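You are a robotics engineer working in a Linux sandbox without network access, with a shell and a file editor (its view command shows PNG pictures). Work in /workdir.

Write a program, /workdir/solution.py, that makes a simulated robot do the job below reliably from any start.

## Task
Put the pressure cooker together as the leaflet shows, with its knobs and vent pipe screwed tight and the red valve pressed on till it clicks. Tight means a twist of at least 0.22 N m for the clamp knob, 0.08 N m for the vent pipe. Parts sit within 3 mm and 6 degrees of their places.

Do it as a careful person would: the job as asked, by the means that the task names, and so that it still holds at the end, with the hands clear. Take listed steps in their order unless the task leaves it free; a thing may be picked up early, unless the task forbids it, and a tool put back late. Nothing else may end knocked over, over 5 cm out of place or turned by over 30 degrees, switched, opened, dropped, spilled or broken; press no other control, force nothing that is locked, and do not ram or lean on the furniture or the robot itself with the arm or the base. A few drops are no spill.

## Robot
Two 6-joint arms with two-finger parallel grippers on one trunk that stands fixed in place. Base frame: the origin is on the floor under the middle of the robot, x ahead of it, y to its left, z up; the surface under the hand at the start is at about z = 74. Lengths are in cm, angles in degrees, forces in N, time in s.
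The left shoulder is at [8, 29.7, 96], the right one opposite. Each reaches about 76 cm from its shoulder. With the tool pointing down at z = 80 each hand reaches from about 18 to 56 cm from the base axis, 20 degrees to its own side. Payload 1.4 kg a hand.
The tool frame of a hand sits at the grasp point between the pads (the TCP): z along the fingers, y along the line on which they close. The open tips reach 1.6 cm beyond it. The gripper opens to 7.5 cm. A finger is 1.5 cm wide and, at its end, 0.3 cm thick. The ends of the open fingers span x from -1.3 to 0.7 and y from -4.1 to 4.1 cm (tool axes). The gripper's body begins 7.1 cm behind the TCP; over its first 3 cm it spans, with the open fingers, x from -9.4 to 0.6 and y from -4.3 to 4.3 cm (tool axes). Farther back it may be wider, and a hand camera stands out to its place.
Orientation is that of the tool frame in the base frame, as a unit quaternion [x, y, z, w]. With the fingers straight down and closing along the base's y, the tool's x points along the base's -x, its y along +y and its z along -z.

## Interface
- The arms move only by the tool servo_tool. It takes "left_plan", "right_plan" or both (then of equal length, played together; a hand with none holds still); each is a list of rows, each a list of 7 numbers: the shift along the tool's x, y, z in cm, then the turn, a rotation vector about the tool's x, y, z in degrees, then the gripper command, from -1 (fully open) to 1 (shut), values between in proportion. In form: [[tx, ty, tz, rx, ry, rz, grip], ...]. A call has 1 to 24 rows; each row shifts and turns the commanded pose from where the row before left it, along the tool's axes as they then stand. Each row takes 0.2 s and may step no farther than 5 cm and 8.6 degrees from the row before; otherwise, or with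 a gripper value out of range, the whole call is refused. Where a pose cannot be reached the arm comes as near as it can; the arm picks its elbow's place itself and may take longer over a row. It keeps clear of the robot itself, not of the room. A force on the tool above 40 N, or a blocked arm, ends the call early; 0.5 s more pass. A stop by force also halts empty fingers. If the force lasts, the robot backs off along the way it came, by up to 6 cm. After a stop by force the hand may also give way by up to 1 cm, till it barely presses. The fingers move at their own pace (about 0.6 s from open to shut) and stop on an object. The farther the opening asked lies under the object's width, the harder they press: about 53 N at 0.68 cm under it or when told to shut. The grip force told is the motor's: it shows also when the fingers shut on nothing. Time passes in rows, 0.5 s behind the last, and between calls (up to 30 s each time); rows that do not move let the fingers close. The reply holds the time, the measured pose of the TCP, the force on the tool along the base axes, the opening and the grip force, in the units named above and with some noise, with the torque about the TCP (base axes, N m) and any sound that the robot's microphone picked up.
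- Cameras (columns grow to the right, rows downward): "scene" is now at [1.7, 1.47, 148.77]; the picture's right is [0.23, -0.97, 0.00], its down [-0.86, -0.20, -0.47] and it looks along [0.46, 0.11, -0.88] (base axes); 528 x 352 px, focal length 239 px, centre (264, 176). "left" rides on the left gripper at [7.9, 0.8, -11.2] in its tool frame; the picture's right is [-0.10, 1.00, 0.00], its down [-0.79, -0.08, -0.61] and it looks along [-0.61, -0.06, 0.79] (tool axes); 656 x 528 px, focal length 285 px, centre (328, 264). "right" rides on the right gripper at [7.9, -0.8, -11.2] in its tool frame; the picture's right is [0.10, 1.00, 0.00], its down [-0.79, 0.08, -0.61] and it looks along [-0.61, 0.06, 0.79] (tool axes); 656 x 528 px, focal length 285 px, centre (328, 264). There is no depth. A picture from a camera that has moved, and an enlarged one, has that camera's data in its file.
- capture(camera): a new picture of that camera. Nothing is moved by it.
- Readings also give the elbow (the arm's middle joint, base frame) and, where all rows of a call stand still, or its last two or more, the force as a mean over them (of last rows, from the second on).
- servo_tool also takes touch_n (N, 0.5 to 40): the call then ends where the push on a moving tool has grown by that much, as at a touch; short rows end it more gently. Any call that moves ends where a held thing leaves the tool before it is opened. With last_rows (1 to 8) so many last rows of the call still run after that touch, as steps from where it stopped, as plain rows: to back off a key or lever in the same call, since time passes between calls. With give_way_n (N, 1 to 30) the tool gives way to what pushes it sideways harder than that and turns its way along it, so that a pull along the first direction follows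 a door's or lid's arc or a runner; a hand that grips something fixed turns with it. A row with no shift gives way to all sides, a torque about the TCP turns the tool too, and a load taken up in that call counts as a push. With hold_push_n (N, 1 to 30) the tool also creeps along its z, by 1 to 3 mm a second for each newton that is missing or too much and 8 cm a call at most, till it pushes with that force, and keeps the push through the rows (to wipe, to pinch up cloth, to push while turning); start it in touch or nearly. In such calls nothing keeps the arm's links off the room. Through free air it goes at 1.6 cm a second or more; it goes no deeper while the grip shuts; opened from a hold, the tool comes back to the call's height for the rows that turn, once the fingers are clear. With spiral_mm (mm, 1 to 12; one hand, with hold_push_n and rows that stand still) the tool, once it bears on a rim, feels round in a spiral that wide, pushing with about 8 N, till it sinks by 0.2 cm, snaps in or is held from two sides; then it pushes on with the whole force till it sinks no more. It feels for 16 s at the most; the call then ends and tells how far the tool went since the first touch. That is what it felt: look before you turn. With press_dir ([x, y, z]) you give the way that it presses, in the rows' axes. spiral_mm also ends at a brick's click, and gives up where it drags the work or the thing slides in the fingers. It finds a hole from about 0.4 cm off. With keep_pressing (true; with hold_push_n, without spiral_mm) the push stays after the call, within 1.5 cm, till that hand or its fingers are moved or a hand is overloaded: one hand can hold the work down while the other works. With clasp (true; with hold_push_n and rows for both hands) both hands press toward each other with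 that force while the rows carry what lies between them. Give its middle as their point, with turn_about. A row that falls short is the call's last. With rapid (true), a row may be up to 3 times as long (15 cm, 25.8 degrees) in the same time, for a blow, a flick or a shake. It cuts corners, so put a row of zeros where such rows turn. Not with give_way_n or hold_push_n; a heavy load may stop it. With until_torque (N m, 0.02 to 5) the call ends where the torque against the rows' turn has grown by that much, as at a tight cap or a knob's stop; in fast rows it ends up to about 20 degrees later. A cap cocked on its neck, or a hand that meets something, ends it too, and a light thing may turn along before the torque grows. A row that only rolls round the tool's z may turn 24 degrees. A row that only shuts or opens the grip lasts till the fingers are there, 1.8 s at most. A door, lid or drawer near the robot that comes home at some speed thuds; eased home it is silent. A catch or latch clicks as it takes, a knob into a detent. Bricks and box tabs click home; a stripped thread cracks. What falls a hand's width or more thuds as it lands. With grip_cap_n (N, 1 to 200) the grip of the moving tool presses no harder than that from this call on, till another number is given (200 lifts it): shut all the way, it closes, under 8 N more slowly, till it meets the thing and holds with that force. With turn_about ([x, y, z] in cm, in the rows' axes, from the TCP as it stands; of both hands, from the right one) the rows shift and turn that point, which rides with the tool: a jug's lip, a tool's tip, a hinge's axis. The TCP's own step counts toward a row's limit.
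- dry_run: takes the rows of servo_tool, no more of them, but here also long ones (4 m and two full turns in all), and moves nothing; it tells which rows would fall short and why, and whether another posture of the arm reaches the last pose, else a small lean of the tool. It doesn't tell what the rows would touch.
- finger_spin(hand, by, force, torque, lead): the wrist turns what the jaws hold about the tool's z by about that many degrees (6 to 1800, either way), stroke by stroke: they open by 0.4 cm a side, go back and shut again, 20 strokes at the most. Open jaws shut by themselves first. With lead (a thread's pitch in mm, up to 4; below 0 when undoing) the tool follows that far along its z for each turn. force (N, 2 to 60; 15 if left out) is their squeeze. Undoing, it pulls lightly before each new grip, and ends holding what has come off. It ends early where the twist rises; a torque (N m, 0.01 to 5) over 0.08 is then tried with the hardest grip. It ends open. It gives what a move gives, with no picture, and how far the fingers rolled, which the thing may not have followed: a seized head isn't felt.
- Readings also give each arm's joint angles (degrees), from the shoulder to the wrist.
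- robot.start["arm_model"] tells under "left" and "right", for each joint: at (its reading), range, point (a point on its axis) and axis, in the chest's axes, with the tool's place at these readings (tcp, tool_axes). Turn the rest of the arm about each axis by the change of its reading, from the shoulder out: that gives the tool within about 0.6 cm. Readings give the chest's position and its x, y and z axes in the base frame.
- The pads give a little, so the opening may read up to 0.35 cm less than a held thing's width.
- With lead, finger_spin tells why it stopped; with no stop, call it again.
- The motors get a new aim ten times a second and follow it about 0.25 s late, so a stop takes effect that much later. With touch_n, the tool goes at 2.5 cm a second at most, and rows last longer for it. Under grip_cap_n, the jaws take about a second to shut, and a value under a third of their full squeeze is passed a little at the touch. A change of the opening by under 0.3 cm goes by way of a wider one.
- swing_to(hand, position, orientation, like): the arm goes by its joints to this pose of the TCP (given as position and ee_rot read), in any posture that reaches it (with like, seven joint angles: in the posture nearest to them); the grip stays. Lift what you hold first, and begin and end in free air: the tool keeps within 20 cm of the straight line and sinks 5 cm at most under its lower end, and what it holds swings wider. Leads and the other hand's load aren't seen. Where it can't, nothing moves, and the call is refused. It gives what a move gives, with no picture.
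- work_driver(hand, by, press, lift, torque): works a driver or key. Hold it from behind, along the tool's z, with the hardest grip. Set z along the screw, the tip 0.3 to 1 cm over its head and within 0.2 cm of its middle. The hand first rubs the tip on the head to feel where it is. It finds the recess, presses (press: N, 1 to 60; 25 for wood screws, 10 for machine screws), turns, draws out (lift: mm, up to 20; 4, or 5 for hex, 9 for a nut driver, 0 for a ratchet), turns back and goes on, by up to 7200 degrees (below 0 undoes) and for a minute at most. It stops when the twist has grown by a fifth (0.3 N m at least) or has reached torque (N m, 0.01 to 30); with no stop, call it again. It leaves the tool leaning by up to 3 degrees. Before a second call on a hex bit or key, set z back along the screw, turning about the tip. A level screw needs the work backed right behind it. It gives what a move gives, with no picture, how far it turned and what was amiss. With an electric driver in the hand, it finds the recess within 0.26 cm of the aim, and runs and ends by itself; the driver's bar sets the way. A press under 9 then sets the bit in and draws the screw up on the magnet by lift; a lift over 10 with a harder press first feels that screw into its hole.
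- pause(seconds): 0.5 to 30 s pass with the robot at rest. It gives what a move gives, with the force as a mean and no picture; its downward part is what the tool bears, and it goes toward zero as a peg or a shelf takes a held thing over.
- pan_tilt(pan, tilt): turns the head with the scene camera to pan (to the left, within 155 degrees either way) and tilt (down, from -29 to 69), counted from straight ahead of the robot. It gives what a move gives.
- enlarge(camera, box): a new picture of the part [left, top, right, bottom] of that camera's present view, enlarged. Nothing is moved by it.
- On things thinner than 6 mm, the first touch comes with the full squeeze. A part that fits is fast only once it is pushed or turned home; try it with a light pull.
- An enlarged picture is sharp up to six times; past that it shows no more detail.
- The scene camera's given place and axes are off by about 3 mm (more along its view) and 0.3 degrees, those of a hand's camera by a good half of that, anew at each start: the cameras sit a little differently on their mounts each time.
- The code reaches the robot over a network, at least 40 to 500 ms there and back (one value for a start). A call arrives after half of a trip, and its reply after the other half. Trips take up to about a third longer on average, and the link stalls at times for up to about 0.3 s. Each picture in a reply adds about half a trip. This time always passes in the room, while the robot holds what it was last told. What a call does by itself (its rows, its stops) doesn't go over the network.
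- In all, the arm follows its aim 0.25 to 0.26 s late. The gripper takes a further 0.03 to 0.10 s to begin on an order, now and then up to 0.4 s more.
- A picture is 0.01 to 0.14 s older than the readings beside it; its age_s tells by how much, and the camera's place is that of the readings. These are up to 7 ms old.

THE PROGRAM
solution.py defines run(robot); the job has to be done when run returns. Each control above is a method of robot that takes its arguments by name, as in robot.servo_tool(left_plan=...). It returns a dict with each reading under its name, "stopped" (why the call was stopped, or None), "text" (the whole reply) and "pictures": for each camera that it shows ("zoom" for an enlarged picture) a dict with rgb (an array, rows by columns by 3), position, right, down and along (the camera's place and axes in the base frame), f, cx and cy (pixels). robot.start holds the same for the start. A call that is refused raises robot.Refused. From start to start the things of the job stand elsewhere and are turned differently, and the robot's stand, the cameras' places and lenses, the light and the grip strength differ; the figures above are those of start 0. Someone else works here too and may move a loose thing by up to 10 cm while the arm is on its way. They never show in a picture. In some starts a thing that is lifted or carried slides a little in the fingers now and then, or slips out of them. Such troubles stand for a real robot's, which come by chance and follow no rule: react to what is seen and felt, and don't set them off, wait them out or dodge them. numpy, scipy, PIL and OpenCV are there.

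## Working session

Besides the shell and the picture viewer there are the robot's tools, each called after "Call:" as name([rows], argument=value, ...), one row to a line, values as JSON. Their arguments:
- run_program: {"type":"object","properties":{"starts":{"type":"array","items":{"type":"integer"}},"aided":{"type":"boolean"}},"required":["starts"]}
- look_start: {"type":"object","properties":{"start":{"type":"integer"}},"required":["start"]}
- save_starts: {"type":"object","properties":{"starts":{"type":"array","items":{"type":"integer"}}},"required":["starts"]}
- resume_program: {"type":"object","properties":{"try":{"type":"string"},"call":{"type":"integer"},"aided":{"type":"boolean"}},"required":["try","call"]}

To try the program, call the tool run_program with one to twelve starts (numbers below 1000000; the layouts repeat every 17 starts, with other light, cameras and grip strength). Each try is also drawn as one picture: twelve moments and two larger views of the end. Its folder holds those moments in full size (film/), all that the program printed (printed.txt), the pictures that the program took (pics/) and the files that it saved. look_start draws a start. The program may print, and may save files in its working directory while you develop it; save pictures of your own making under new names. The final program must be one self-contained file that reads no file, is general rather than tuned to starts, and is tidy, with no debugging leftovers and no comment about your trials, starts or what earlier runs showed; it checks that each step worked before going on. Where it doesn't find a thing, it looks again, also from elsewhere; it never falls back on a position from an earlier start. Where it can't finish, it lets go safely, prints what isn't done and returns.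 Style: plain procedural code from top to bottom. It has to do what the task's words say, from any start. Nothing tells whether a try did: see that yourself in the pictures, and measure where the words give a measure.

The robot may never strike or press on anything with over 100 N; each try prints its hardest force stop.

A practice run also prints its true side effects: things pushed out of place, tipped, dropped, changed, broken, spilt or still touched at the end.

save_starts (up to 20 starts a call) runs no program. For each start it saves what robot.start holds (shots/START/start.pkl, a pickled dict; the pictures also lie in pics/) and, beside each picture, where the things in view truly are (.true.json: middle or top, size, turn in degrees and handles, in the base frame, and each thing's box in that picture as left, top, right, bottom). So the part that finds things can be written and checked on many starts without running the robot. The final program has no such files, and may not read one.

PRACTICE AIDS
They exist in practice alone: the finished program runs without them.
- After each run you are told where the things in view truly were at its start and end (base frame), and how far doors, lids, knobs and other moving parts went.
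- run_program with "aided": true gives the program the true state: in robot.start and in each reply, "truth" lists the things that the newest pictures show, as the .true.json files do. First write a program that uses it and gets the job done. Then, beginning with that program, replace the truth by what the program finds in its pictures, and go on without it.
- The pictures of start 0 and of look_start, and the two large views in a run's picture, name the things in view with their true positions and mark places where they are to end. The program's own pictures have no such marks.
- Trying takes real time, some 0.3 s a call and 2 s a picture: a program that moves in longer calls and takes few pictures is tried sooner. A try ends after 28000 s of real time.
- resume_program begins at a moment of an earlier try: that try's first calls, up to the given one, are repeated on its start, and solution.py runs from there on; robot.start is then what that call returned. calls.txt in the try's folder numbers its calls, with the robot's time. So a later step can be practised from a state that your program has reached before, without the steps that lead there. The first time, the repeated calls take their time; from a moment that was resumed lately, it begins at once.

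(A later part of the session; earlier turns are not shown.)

```bash
cd /workdir && cat src/a_geom.py src/e_look.py
```

```text
"""Assembles the pressure cooker: basket, ring, lid, clamp knobs, vent pipe, valve, weight.

Lengths are in cm and angles in degrees unless a name says otherwise.  Poses are 4x4 matrices.
Things are found by fitting the edges of simple solid models to the camera pictures.
"""
from functools import lru_cache
from types import SimpleNamespace

import cv2
import numpy as np
from numpy.linalg import inv
from scipy.spatial.transform import Rotation

UP = np.array([0.0, 0.0, 1.0])


# ---------------------------------------------------------------- geometry

def unit(v):
    v = np.asarray(v, float)
    return v / (np.linalg.norm(v, axis=-1, keepdims=True) + 1e-12)


def norm(v):
    return float(np.linalg.norm(v))


def wrap(angle, period=360):
    return (angle + period / 2) % period - period / 2


def heading(v):
    return float(np.degrees(np.arctan2(v[1], v[0])))


def toward(angle):
    return np.array([np.cos(np.radians(angle)), np.sin(np.radians(angle)), 0.0])


def angle_between(a, b):
    return float(np.degrees(np.arccos(np.clip(unit(a) @ unit(b), -1, 1))))


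def rot(vector):
    """Rotation matrix of a rotation vector in degrees."""
    return cv2.Rodrigues(np.radians(np.asarray(vector, float)))[0]


def rotvec(matrix):
    return Rotation.from_matrix(matrix[:3, :3]).as_rotvec(degrees=True)


def turn_onto(a, b):
    """The shortest rotation vector that takes direction a to direction b."""
    axis = np.cross(a, b)
    return unit(axis if norm(axis) > 1e-9 else [1, 0, 0]) * angle_between(a, b)


def pose(position=(0, 0, 0), rotation=None):
    T = np.eye(4)
    T[:3, 3] = position
    if rotation is not None:
        T[:3, :3] = rotation
    return T


def level_pose(position, yaw=0.0):
    return pose(position, rot([0, 0, yaw]))


def tool_pose(position, yaw, lean):
    """Fingers down and closing level, leaning by `lean` so that they point out towards `yaw`."""
    return pose(position, rot([0, 0, yaw]) @ rot([0, -lean, 0]) @ np.diag([-1.0, 1.0, -1.0]))


def apply(T, points):
    return np.asarray(points, float) @ T[:3, :3].T + T[:3, 3]


def shifted(T, shift):
    return pose(T[:3, 3] + shift, T[:3, :3])


def turned(T, vector, about=None):
    about = T[:3, 3] if about is None else np.asarray(about, float)
    R = rot(vector)
    return pose(about + R @ (T[:3, 3] - about), R @ T[:3, :3])


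def twisted(T, twist):
    """A pose shifted by the first three numbers and turned by the last three (radians)."""
    return shifted(turned(T, np.degrees(twist[3:])), twist[:3])


def twist_between(A, B):
    return np.r_[B[:3, 3] - A[:3, 3], np.radians(rotvec(B @ inv(A)))]


def blend(A, B, t):
    return twisted(A, t * twist_between(A, B))


def lean_of(T):
    return angle_between(T[:3, 2], UP)


# ---------------------------------------------------------------- looking

LEAST_SCORE = 0.58
FULL_BLUR = (10, 7, 5, 3.5, 2.5, 1.8, 1.3)


def enlarged(job, camera, view, points, margin=1.15):
    """An enlarged picture of the camera's present view that holds the points."""
    pixels = project(view, points)
    middle = (pixels.min(0) + pixels.max(0)) / 2
    half = view.size * np.clip(margin * (np.ptp(pixels, axis=0) / view.size).max(), 1 / 6, 1) / 2
    middle = np.clip(middle, half, view.size - half)
    box = [int(round(v)) for v in (*(middle - half), *(middle + half))]
    zoom = make_view(job.robot.enlarge(camera=camera, box=box)["pictures"]["zoom"])
    dev_count(job)  # DEV
    zoom.pose = view.pose.copy()
    return zoom


def hide(view, points, grow=0.0):
    hull = cv2.convexHull(np.clip(project(view, points), -1e4, 1e4).astype(np.int32))
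    cv2.fillConvexPoly(view.hidden, hull, 1)
    cv2.polylines(view.hidden, [hull], True, 1, max(1, int(2 * grow)))


def hide_hand(view, tool, gap, grow):
    body = [(x, y, z) for x in (-9.4, 0.7) for y in (-6.5, 6.5) for z in (-5.7, -11)]
    for corners in [body] + [finger_points(gap, side) for side in SIDES]:
        hide(view, apply(tool, corners), grow)


def hide_arms(job, view):
    """Masks both arms in a view of the scene camera."""
    ball = unit(np.array(list(np.ndindex(3, 3, 3))) - 1.0)
    for arm in job.arms.values():
        tool = hand_pose(job, arm)
        joints = chain(arm, joints_for(arm, tool)[0])[1]
        links = [(joints[1], joints[2], 7), (joints[2], joints[3], 5.5), (joints[3], joints[4], 4.5),
                 (joints[4], apply(tool, (-4.4, 0, -9)), 4),
                 (apply(tool, (0, 0, -13)), apply(tool, (8.6, 0, -12.2)), 3)]
        for a, b, radius in links:
            hide(view, np.vstack([a + radius * ball, b + radius * ball]))
        hide_hand(view, tool, gap_of(job, arm), 0.003 * view.f)


def scene_view(job, points):
    view = enlarged(job, "scene", job.scene, points)
    hide_arms(job, view)
    return view


def hand_views(job, arm, close_up=None):
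    """The hand camera's picture, and an enlarged one of some points, with the hand masked."""
    job.now = {**job.now, **job.robot.capture(camera=arm.side)}
    dev_count(job)  # DEV
    views = [make_view(job.now["pictures"][arm.side])]
    tool = hand_pose(job, arm)
    views[0].pose = tool @ arm.camera
    if close_up is not None:
        views.append(enlarged(job, arm.side, views[0], close_up))
        views[1].fine = True
    for view in views:
        hide_hand(view, tool, gap_of(job, arm), 0.006 * view.f)
    return views


def around(thing, extra=1.0):
    """The corners of a box round a thing, for an enlarged picture."""
    skin = apply(thing.pose, thing.shape.skin)
    return np.array([np.where(corner, skin.max(0) + extra, skin.min(0) - extra)
                     for corner in np.ndindex(2, 2, 2)])


def riders(job, thing):
    """A thing and all that is mounted on it."""
    return [thing] + [t for other in job.things.values() if other.on is thing for t in riders(job, other)]


def middle_of(thing):
    return apply(thing.pose, thing.shape.middle)


def own_freedom(job, arm, thing):
    """The ways in which a thing may lie otherwise than it is thought to."""
    if thing is arm.held:
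        tool = thing.pose @ inv(arm.hold)
        swivel = np.array([10, 15, 10] if thing.kind == "ring" else [4, 15, 4])
        return freedom([thing], np.array([1, 0.3, 1]) * thing.doubt + 0.02, swivel * thing.doubt + 0.2,
                       tool, apply(tool, PAD))
    if thing.kind in SMALL_KINDS:
        rise, turns = 0.6, (12, 12, 12)
    else:
        rise, turns = (0.05, (0, 0, 5)) if thing.kind == "pot" else (0.6, (4, 4, 5))
    return freedom(riders(job, thing), np.array([1, 1, rise]) * thing.doubt, np.array(turns) * thing.doubt,
                   about=middle_of(thing))


def borne_out(group):
    seen = sum(t.seen for t in group)
    return seen > 15 and sum(t.score * t.seen for t in group) > LEAST_SCORE * seen


def look(job, arm, wanted, close_up=None, overhead=None, also=()):
    """Looks from the hand and refines the arm's error and the poses of the wanted things.

    `close_up` and `overhead` are points to take in with an enlarged picture of the hand's camera
    and of the scene camera; `also` are further things to refine.  Nothing is changed unless the
    pictures bear out all the wanted things; tells whether they do.
    """
    own = hand_views(job, arm, close_up)
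    views = own + ([] if overhead is None else [scene_view(job, overhead)])
    tool = own[0].pose @ inv(arm.camera)
    if arm.held:
        arm.held.pose = tool @ arm.hold
    everything = [t for t in job.things.values() if t.found]
    free = [*wanted, *also] + [arm.held] * (arm.held is not None and arm.held not in wanted)
    things = [t for t in everything if t.kind == "board" or any(t in riders(job, f) for f in free)
              or (t.doubt < 0.3 and in_sight(own[0], apply(t.pose, t.shape.skin)).mean() > 0.2)]
    others = [t for t in everything if t not in things]
    terms = error_terms(arm, tool)
    basis = np.linalg.cholesky(terms @ arm.spread @ terms.T + np.diag([1e-4] * 3 + [1e-7] * 3))
    carried = own + [t for t in things if t is arm.held]

    def freedoms():
        return ([SimpleNamespace(members=carried, basis=basis, about=tool[:3, 3])]
                + [own_freedom(job, arm, t) for t in free])

    before = [m.pose for m in views + everything]  # DEV
    found, posterior = best_fit(views, things, others, freedoms, [riders(job, t) for t in wanted] or [things])
    dev_look(job, arm, views, things, before, everything, found)  # DEV
    if not found:
        return False
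    true_tool = own[0].pose @ inv(arm.camera)
    gain = arm.spread @ terms.T @ inv(basis @ basis.T)
    arm.error = arm.error + gain @ twist_between(tool, true_tool)
    arm.spread = arm.spread - gain @ basis @ (np.eye(6) - posterior[:6, :6]) @ basis.T @ gain.T
    for thing in wanted:
        thing.doubt = min(thing.doubt, 0.08)
    if arm.held:
        arm.hold = inv(true_tool) @ arm.held.pose
    return True


def best_fit(views, things, others, freedoms, groups, most=12):
    """Fits from several starting points till two agree; keeps the best if it bears out the groups."""
    members = views + things
    before = [m.pose for m in members]
    random = np.random.RandomState(0)
    fits = []
    while len(fits) < most:
        for member, was in zip(members, before):
            member.pose = was
        ways = freedoms()
        start = random.randn(6 * len(ways)) * (len(fits) > 1) * 0.8
        blur = FULL_BLUR[3:] if len(fits) == 1 else (14,) * (len(fits) > 5) + FULL_BLUR
        merit, posterior = fit_edges(views, things, ways, blur, others, start)
        fits.append(SimpleNamespace(
            merit=merit, posterior=posterior, found=all(map(borne_out, groups)),
            poses=[m.pose for m in members], scores=[(t.score, t.seen) for t in things]))
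        fits.sort(key=lambda fit: -fit.merit)
        if len(fits) > 1 and fits[0].found and fits[1].merit > 0.985 * fits[0].merit:
            break
    DEV.fit = (len(fits), fits[0].poses)  # DEV
    for member, where in zip(members, fits[0].poses if fits[0].found else before):
        member.pose = where
    for thing, (score, seen) in zip(things, fits[0].scores):
        thing.score, thing.seen = score, seen
    return fits[0].found, fits[0].posterior
```

```bash
cd /workdir && cat src/e_search.py; cat exp/reach.py; cat exp/t_plan.py
```

```text
# ---------------------------------------------------------------- finding the things

PARTS = {"pot": "pot", "basket": "basket", "ring": "ring", "lid": "lid", "left knob": "knob",
         "right knob": "knob", "vent pipe": "vent", "valve": "valve", "weight": "weight"}
NOWHERE = pose()
# The circle that gives a large thing away (radius, height over its foot).
CIRCLES = dict(pot=(9.07, 9.84), basket=(7.1, 4.8), ring=(8.6, 0.8), lid=(8.84, 1.1))
# The tilts at which a small thing can come to rest, and the height of its colour's middle.
RESTING_TILTS = dict(knob=(0, 180, 50, 90), vent=(0, 90), valve=(0, 180, 90), weight=(0, 180, 90))
COLOUR_HEIGHTS = dict(knob=1.6, vent=1.1, valve=0.9, weight=2.1)
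# Handles (x, y, z, radius) that are not to be taken for small parts.
BLACK_PARTS = dict(pot=[(0, s * 10.6, HANDLE_Z, 3.3) for s in SIDES], lid=[(0, 0, 4.3, 2.3)], basket=[(0, 0, 6.8, 1.8)])
SURE_SCORE = 0.72
MAP_SCALE = 5


def level_grid(low, high, z):
    x, y = np.meshgrid(*(np.arange(a, b, 1 / MAP_SCALE) for a, b in zip(low, high)), indexing="ij")
    return np.dstack([x, y, 0 * x + z])


def table_grid(job, z):
    """Points at height z over the board and the table round it."""
    middle = job.things["board"].pose[:2, 3]
    return level_grid(middle - BOARD_HALF - [TABLE_MARGIN + 1, 4], middle + BOARD_HALF + [2, 24], z)


def from_above(views, grid):
    """The colours in which the views show the grid's points, and which of them they show."""
    colours, shown = np.ones(grid.shape, np.float32), np.zeros(grid.shape[:2], bool)
    for view in views:
        seen = in_sight(view, grid)
        colours[seen] = sample(view.smooth, project(view, grid))[seen]
        shown |= seen
    return colours, shown


def peaks(response, grid, count, apart):
    """The highest points of a map, some way apart, as (height, place)."""
    response, found = response.copy(), []
    for _ in range(count):
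        at = np.unravel_index(response.argmax(), response.shape)
        found.append((response[at], grid[at]))
        response[np.linalg.norm(grid - grid[at], axis=2) < apart] = -1
    return found


def find_board(view):
    grid = level_grid((15, -80), (105, 80), BOARD_Z)
    colours, shown = from_above([view], grid)
    teal = cv2.morphologyEx(np.uint8(shown & (tinted("board", colours) > 0.5)), cv2.MORPH_OPEN, np.ones((7, 7)))
    count, labels, stats, _ = cv2.connectedComponentsWithStats(teal)
    if count < 2:
        return None
    largest = 1 + stats[1:, cv2.CC_STAT_AREA].argmax()
    middle, size, angle = cv2.minAreaRect(np.float32(grid[labels == largest][:, :2]))
    if np.abs(np.sort(size) - 2 * BOARD_HALF).max() > 4:
        return None
    return Thing("board", level_pose([*middle, BOARD_Z], wrap(angle, 90)))


def true_up(views, things):
    """Corrects the scene camera's place by the known sizes and heights of the things."""
    ways = [freedom([thing], [0.7, 0.7, 0.01], [0.01, 0.01, 1]) for thing in things]
    fit_edges(views, things, [freedom(views, [0.3, 0.3, 0.5], [0.3] * 3, views[0].pose), *ways], FULL_BLUR[2:])


def edge_field(colours):
    """For each pixel a complex number: an edge's strength (under 1) at twice its normal's angle."""
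    slope = cv2.Sobel(np.log(colours), -1, 0, 1) + 1j * cv2.Sobel(np.log(colours), -1, 1, 0)
    field = (slope ** 2).sum(2)
    return field / (np.abs(field) + 0.5)


def circle_places(job, views, radius, z, count=3):
    """Where level circles of that radius at height z show best."""
    grid = table_grid(job, z)
    colours, shown = from_above(views, grid)
    field = edge_field(colours) * cv2.erode(np.uint8(shown), np.ones((3, 3)))
    offsets = level_grid((-radius - 1,) * 2, (radius + 1,) * 2, 0) @ [1, 1j, 0]
    ring = np.exp(-((np.abs(offsets) - radius) / 0.25) ** 2) * (offsets / (np.abs(offsets) + 1e-9)) ** 2
    response = sum(cv2.filter2D(np.float32(part(field)), -1, np.float32(part(ring)), borderType=cv2.BORDER_CONSTANT)
                   for part in (np.real, np.imag))
    return [place for _, place in peaks(response, grid, count, 2)]


def put(job, thing, where):
    """Takes note of a thing's new pose, and of those of the things mounted on it."""
    change = where @ inv(thing.pose)
    for rider in riders(job, thing):
        rider.pose = change @ rider.pose


def evidence(group):
    return sum((t.score - 0.45) * t.seen for t in group)


def best_of(job, views, thing, guesses, spreads, blur=FULL_BLUR):
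    """Fits a thing from each guess and leaves it at the best; gives the evidence for that."""
    group = riders(job, thing)
    others = [t for t in job.things.values() if t not in group]
    fits = []
    for guess in guesses:
        put(job, thing, guess)
        fit_edges(views, group, [freedom(group, *spreads, about=middle_of(thing))], blur, others)
        fits.append((evidence(group), thing.pose, [(t.score, t.seen) for t in group]))
    merit, where, scores = max(fits, key=lambda fit: fit[0])
    if len(guesses) > 9: DEV.rival = merit - max([f[0] for f in fits if angle_between(f[1][:3, 2], where[:3, 2]) > 30] + [0])  # DEV
    put(job, thing, where)
    for member, (score, seen) in zip(group, scores):
        member.score, member.seen = score, seen
    return merit


def brassiness(view, lid, side):
    stud = apply(lid.pose, [[(side * PIN_X, 0, z) for z in (2.7, 2.9, 3.1, 3.3)]])
    return np.log(sample(view.smooth, project(view, stud))).mean((0, 1)) @ TINTS["vent"][0]


def find_large(job, views, closer, thing):
    """Seeks a large thing by its rim, then its turn by its lugs; tells whether it was found."""
    radius, height = CIRCLES[thing.kind]
    was, loose, lugged = thing.pose, thing.kind != "pot", thing.kind in ("pot", "lid")
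    spreads = ([0.4, 0.4, 0.01 + 0.2 * loose], [0.01 + 2 * loose] * 2 + [3])
    levels = [(BOARD_Z, SLAT_Z)[:1 + (thing.kind == "ring")]]
    if thing.lifted:
        levels.append([BOARD_Z + SEATS[thing.kind][1][2, 3]])
    for group in levels:
        guesses = [level_pose([*place[:2], level], heading(was[:3, 0]))
                   for level in group for place in circle_places(job, views, radius, level + height)]
        best_of(job, views, thing, guesses, spreads, FULL_BLUR[2:])
        close = [closer(around(thing, 1 + 2 * lugged))]
        if lugged:
            best_of(job, close, thing, [turned(thing.pose, a * UP) for a in range(-90, 90, 6)], spreads, (7, 4, 2.5))
        best_of(job, close, thing, [thing.pose], spreads, FULL_BLUR[3:])
        if thing.kind == "lid" and brassiness(close[0], thing, -1) > brassiness(close[0], thing, 1):
            put(job, thing, thing.pose @ level_pose((0, 0, 0), 180))
        if borne_out(riders(job, thing)):
            return True
    put(job, thing, was)
    return False


def over_board(job, point, inset=0.0):
    return np.all(np.abs(apply(inv(job.things["board"].pose), point)[..., :2]) < BOARD_HALF - inset, axis=-1)


def come_to_rest(job, thing, way):
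    """Slides a thing along a line of sight, from above, till it lies on what is under it."""
    thing.pose = shifted(thing.pose, way * (95 - thing.pose[2, 3]) / way[2])
    beside = [t for t in job.things.values() if t.kind in SMALL_KINDS]
    for _ in range(40):
        below = [] if over_board(job, middle_of(thing)) else [job.things["board"]]
        thing.pose = shifted(thing.pose, way * min(thing_room(job, thing, thing.pose, beside + below), 3))


def slid_onto_edges(view, field, thing, reach):
    """The thing's pose, shifted across the view by up to `reach` cm to where its edges show best."""
    points, ways = visible_edges(view, thing, [thing])
    pixels = project(view, points)
    along = unit(project(view, points + 0.01 * ways) - pixels) @ [1j, 1]
    scale = view.f / apply(inv(view.pose), middle_of(thing))[2]
    steps = np.linspace(-reach, reach, 41) * scale
    shifts = np.dstack(np.meshgrid(steps, steps)).reshape(-1, 1, 2)
    column, row = np.moveaxis(np.clip(pixels + shifts, 0, view.size - 1).astype(int), -1, 0)
    best = shifts[np.argmin((field[row, column] @ np.conj(along ** 2)).real), 0]
    return shifted(thing.pose, view.pose[:3, :2] @ best / scale)


def make_out(job, view, thing, place):
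    """Finds the resting pose that best suits a small thing which the view shows at a place."""
    coloured, field = COLOUR_HEIGHTS[thing.kind] * UP, edge_field(view.smooth)
    thing.pose = pose(place - coloured)
    come_to_rest(job, thing, unit(place - view.pose[:3, 3]))
    upright, guesses = thing.pose, []
    for tilt in RESTING_TILTS[thing.kind]:
        for angle in range(0, 360, 20 if tilt % 180 else 360):
            thing.pose = turned(upright, tilt * toward(angle), apply(upright, coloured))
            guesses.append(slid_onto_edges(view, field, thing, 1.3))
    best_of(job, [view], thing, guesses, ([0.3, 0.3, 0.05], [10] * 3), FULL_BLUR[3:])
    thing.rival = DEV.rival  # DEV
    come_to_rest(job, thing, unit(middle_of(thing) - view.pose[:3, 3]))
    return best_of(job, [view], thing, [thing.pose], ([0.3, 0.3, 0.05], [5] * 3), FULL_BLUR[4:])


def off_sight(eye, places, point):
    """How far the lines of sight to the places pass from a point."""
    return np.linalg.norm(np.cross(unit(places - eye), point - eye), axis=-1)


def small_places(job, views):
    """Places that have the size and colour of a small part, likeliest first, with those kinds."""
    grid = table_grid(job, BOARD_Z + 0.8)
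    colours, shown = from_above(views, grid)
    eye, plain = views[0].pose[:3, 3], np.ones(grid.shape[:2])
    for thing in job.things.values():
        if thing.kind != "board":
            back = inv(thing.pose)
            near = np.linalg.norm(grid - thing.pose[:3, 3], axis=2) < 2.5 * thing.shape.size
            hides = covered(thing.shape, apply(back, grid[near]), apply(back, eye))
            plain[near] *= np.where(hides, 0.4 * (thing.kind in BLACK_PARTS), 1)
        for *point, radius in BLACK_PARTS.get(thing.kind, ()):
            plain *= off_sight(eye, grid, apply(thing.pose, point)) > radius
    plain = cv2.erode(plain * shown, np.ones((3, 3)))
    teal, red = tinted("board", colours), tinted("valve", colours)
    brass = tinted("vent", colours) * (1 - red)
    shade = colours[..., 1] / np.median(colours[..., 1][shown & (teal > 0.5)])
    black = np.clip((0.95 - shade) / 0.5, 0, 1) * (1 - teal * (shade > 0.4)) * (1 - red) * (1 - brass)
    places = []
    for kinds, mask, radius in ((["valve"], red, 0.6), (["vent"], brass, 0.8), (["knob", "weight"], black, 1.1)):
        spot, field = (cv2.GaussianBlur(mask * plain, (0, 0), r * MAP_SCALE) for r in (radius, 2 * radius))
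        places += [(height, place, kinds) for height, place in peaks(spot - field, grid, 6, 2.5) if height > 0.08]
    return [place[1:] for place in sorted(places, key=lambda place: -place[0])]


def find_small(job, views, closer):
    """Seeks the small parts that are missing."""
    parts = [t for t in job.things.values() if t.kind in SMALL_KINDS]
    for place, kinds in small_places(job, views):
        missing = {t.kind: t for t in parts if not t.found and t.kind in kinds}
        if not missing or any(off_sight(views[0].pose[:3, 3], place, middle_of(t)) < 1.5 for t in parts):
            continue
        view = closer(np.array([place - 4, place + 4]))
        trials = [Thing(kind, pose()) for kind in kinds]
        merits = [make_out(job, view, trial, place) for trial in trials]
        best = trials[np.argmax(merits)]
        dev_found(job, view, place, trials, merits)  # DEV
        if best.kind in missing and best.score > SURE_SCORE and max(merits) > 10:
            missing[best.kind].pose, missing[best.kind].found = best.pose, True


def seek(job, views, closer):
    """Seeks all that is missing in the views; `closer` gives an enlarged view of some points."""
    for thing in job.things.values():
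        if not thing.found and thing.kind in CIRCLES:
            thing.found = find_large(job, views, closer, thing)
    if not all(t.found for t in job.things.values() if t.kind in SMALL_KINDS):
        find_small(job, views, closer)


def still_there(job, views, thing):
    """Whether the views show a thing about where it is thought to be."""
    was, small = thing.pose, thing.kind in SMALL_KINDS
    best_of(job, views, thing, [was], ([0.3, 0.3, 0.03], [1 + 4 * small] * 2 + [3]), FULL_BLUR[2:])
    there = borne_out(riders(job, thing)) and (thing.score > SURE_SCORE or not small)
    change = twist_between(was, thing.pose)
    if not there or (norm(change[:3]) < 0.5 and (small or abs(change[5]) < 0.03)):
        put(job, thing, was)
    return there


def viewpoints(arm):
    """Poses from which a hand's camera overlooks the table."""
    return [tool_pose([x, y * arm.sign, 102], yaw * arm.sign, lean)
            for x, y, yaw, lean in ((42, 22, -30, 25), (40, 42, 15, 15), (50, 14, -50, 25), (34, 8, -30, 5))]


def survey(job, needed):
    """Checks all loose things from above, and seeks the needed ones from the hands if that fails."""
    for arm in job.arms.values():
        park(job, arm)
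    middle = job.things["board"].pose[:3, 3]
    views = [scene_view(job, middle + np.array([(x, centre + y, z) for x, z in ((-22, 0), (17, 4)) for y in (-20, 20)]))
             for centre in (-29, 10, 49)]
    for thing in job.things.values():
        if thing.on is None and thing.kind != "board":
            thing.found = thing.found and still_there(job, views, thing)
            if not thing.found and thing.kind in SMALL_KINDS:
                thing.pose = NOWHERE
    seek(job, views, lambda points: scene_view(job, points))
    for arm in job.arms.values():
        for viewpoint in viewpoints(arm):
            if not all(thing.found for thing in needed):
                travel(job, arm, viewpoint)
                look(job, arm, [])
                own = hand_views(job, arm)
                seek(job, own, lambda points: enlarged(job, arm.side, own[0], points))
        park(job, arm)
    dev_survey(job, views)  # DEV
    return views


def get_bearings(job):
    """Finds the board and the parts, and sets the cameras and the arms right by them."""
    for arm in job.arms.values():
        park(job, arm)
    for pan, tilt in ((0, 56), (20, 50), (-20, 50), (0, 42)):
        job.now = job.robot.pan_tilt(pan=pan, tilt=tilt)
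        job.scene = make_view(job.robot.capture(camera="scene")["pictures"]["scene"])
        dev_count(job); dev_count(job)  # DEV
        hide_arms(job, job.scene)
        board = find_board(job.scene)
        if board:
            break
    else:
        raise Unfinished("the board is not to be seen")
    board.found = True
    job.things = {"board": board, **{name: Thing(kind, NOWHERE) for name, kind in PARTS.items()}}
    views = survey(job, [])
    true_up([job.scene, *views], [t for t in job.things.values() if t.found])
    for arm in job.arms.values():
        for viewpoint in viewpoints(arm):
            travel(job, arm, viewpoint)
            if look(job, arm, []):
                break
        park(job, arm)


def run(robot):
    robot = DevRobot(robot)
    job = SimpleNamespace(robot=robot, now=robot.start, things={}, heard=[], shifts=[], doubted=[], tried=[])
    job.arms = {side: make_arm(robot.start, side) for side in ("left", "right")}
    arm = job.arms['left']
    f = open('log.txt', 'w')
    def show(T):
        q, slack = joints_for(arm, T)
        print(T[:3, 3], round(slack, 2), 'got', read_pose(job, arm)[:3, 3] - T[:3, 3], 'q', reading(job, arm, 'joint angles').round(0), 'mine', q[1:4].round(0), round(job.now['time_s'], 1), [l[14:] for l in job.now['text'].splitlines() if 'reach' in l], file=f)
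    for start, yaw, lean, way in (([49, 14, 92], -19, 10, [0.7, -0.25, 0]), ([52, 13, 91], 52, 25, [0.7, -0.25, 0])):
        T = tool_pose(start, yaw, lean)
        move(job, arm, by_joints(arm, hand_pose(job, arm), T)); show(T)
        for k in range(10):
            T = shifted(T, np.array(way)); move(job, arm, [T], 1.5); show(T)
        play(job, arm, [[0, 0, 0, 0, 0, 0, -1]] * 5); show(T)
        T = tool_pose(start, yaw, lean); move(job, arm, [T], 1.5); show(T)
"""Kinematic mock: runs the planning logic of the whole job on a layout with perfect sensing."""
import sys,json,pickle,time; sys.path.insert(0,'/workdir')
import lib; from lib import *
class Refused(Exception): pass
class Mock:
    Refused=Refused
    def __init__(s,start): s.start=start; s.now=dict(start); s.job=None; s.calls=0
    def servo_tool(s,**k):
        s.calls+=1
        side='left' if 'left_plan' in k else 'right'; arm=s.job.arms[side]; T=arm.aim; stop=None
        for r in k[side+'_plan']:
            assert norm(r[:3])<=5 and norm(r[3:6])<=8.6,r
            T=T@pose(r[:3],rot(r[3:6]))
            sl=joints_for(arm,T)[1]
            if sl<-0.05: print('   !! out of reach',side,T[:3,3],round(sl,2),joints_for(arm,T)[0])
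        g=(1-r[6])/2*7.5
        if r[6]>.99:
            p=apply(T,PAD); near=min((t for t in s.job.things.values() if t.kind not in('board','pot')),key=lambda t: abs(norm(apply(t.pose,t.grip_height*UP)-p)-RING_RADIUS*(t.kind=='ring')))
            g=arm.held.width if arm.held else near.width if distance_to(near,p[None])[0]<2 else 0
        if 'until_torque' in k:
            t=min((t for t in s.job.things.values() if t.on and t.kind in('knob','vent')),key=lambda t:norm(t.pose[:3,3]-T[:3,3]))
            if t.wound>(6 if t.kind=='knob' else 3)*360-100: stop='torque'; t.pose=lib.over_seat(s.job,[n for n,x in s.job.things.items() if x is t][0],0)
        s.now={**s.now,side+'_position':T[:3,3],side+'_ee_rot':Rotation.from_matrix(T[:3,:3]).as_quat(),side+'_finger_gap':g,'text':'heard: snap','stopped':stop,'time_s':s.now['time_s']+0.5+.2*len(k[side+'_plan']),side+'_wrist_torque':[0,0,.5]}
        return s.now
def things_of(n):
    L=json.load(open(f'/workdir/shots/{n}/pics/000_scene.true.json')); L=L if isinstance(L,list) else L['things']
    for c in('left','right'):
        M=json.load(open(f'/workdir/shots/{n}/pics/000_{c}.true.json')); M=M if isinstance(M,list) else M['things']
        L+=[o for o in M if not any(o['centre']==p['centre'] for p in L)]
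    th={}; rs=np.random.RandomState(n+int(os.environ.get('SEED',0)))
    for o in L:
        kind={'pipe':'vent'}.get(o['name'].split()[-1],o['name'].split()[-1])
        if kind not in SHAPES: continue
        name={'vent':'vent pipe','knob':'right knob' if 'left knob' in th else 'left knob'}.get(kind,kind)
        t=Thing(kind,level_pose([*o['centre'][:2],BOARD_Z if kind=='board' else o['foot_top_z'][0]],(o['yaw']+90)*(kind in('pot','lid')))); t.found=True
        if o['tilt']>3:
            R=rot(o['tilt']*toward(rs.uniform(0,360))); t.pose=pose(np.array(o['centre'])-R@t.shape.middle,R)
        th[name]=t
    if 'board' not in th: th['board']=Thing('board',shifted(th['pot'].pose,[-2,-2,0]))
    return {k:th[k] for k in ['board',*PARTS] if k in th}
quiet=('travel','line_up','lowered','creep','stroke','press','hold','picked','mounted','DONE','pot','===')
def note(job,*w):
    if w[0]=='travel' and w[-1]>0.5: print('   !! travel',*w[1:])
    elif not str(w[0]).startswith(quiet) or 'V' in os.environ: print('  ',*w)
lib.dev_note=note; lib.dev_call=lambda *a:None; lib.dev_report=lambda *a:None; lib.dev_screw=lambda *a:None; lib.dev_checkpoint=lambda *a:None; lib.dev_final=lambda *a:None
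lib.look=lambda job,arm,*a,**k: True
def survey(job,needed):
    for arm in job.arms.values(): lib.park(job,arm)
lib.survey=survey
lib.camera_mount=lambda p,tool: inv(tool)@make_view(p).pose
oldd=lib.draw_pot
def draw_pot(job):
    p=job.things['pot'].pose[:3,3].copy(); oldd(job); print('   drawn',p,'->',job.things['pot'].pose[:3,3])
lib.draw_pot=draw_pot
for n in map(int,sys.argv[1:]):
    print('LAYOUT',n); t0=time.time()
    m=Mock(pickle.load(open(f'/workdir/shots/{n}/start.pkl','rb')))
    def gb(job): m.job=job; job.things=things_of(n)
    lib.get_bearings=gb
    lib.run(m); print('   calls',m.calls,'cpu',round(time.time()-t0),'robot s',round(m.now['time_s']))
```

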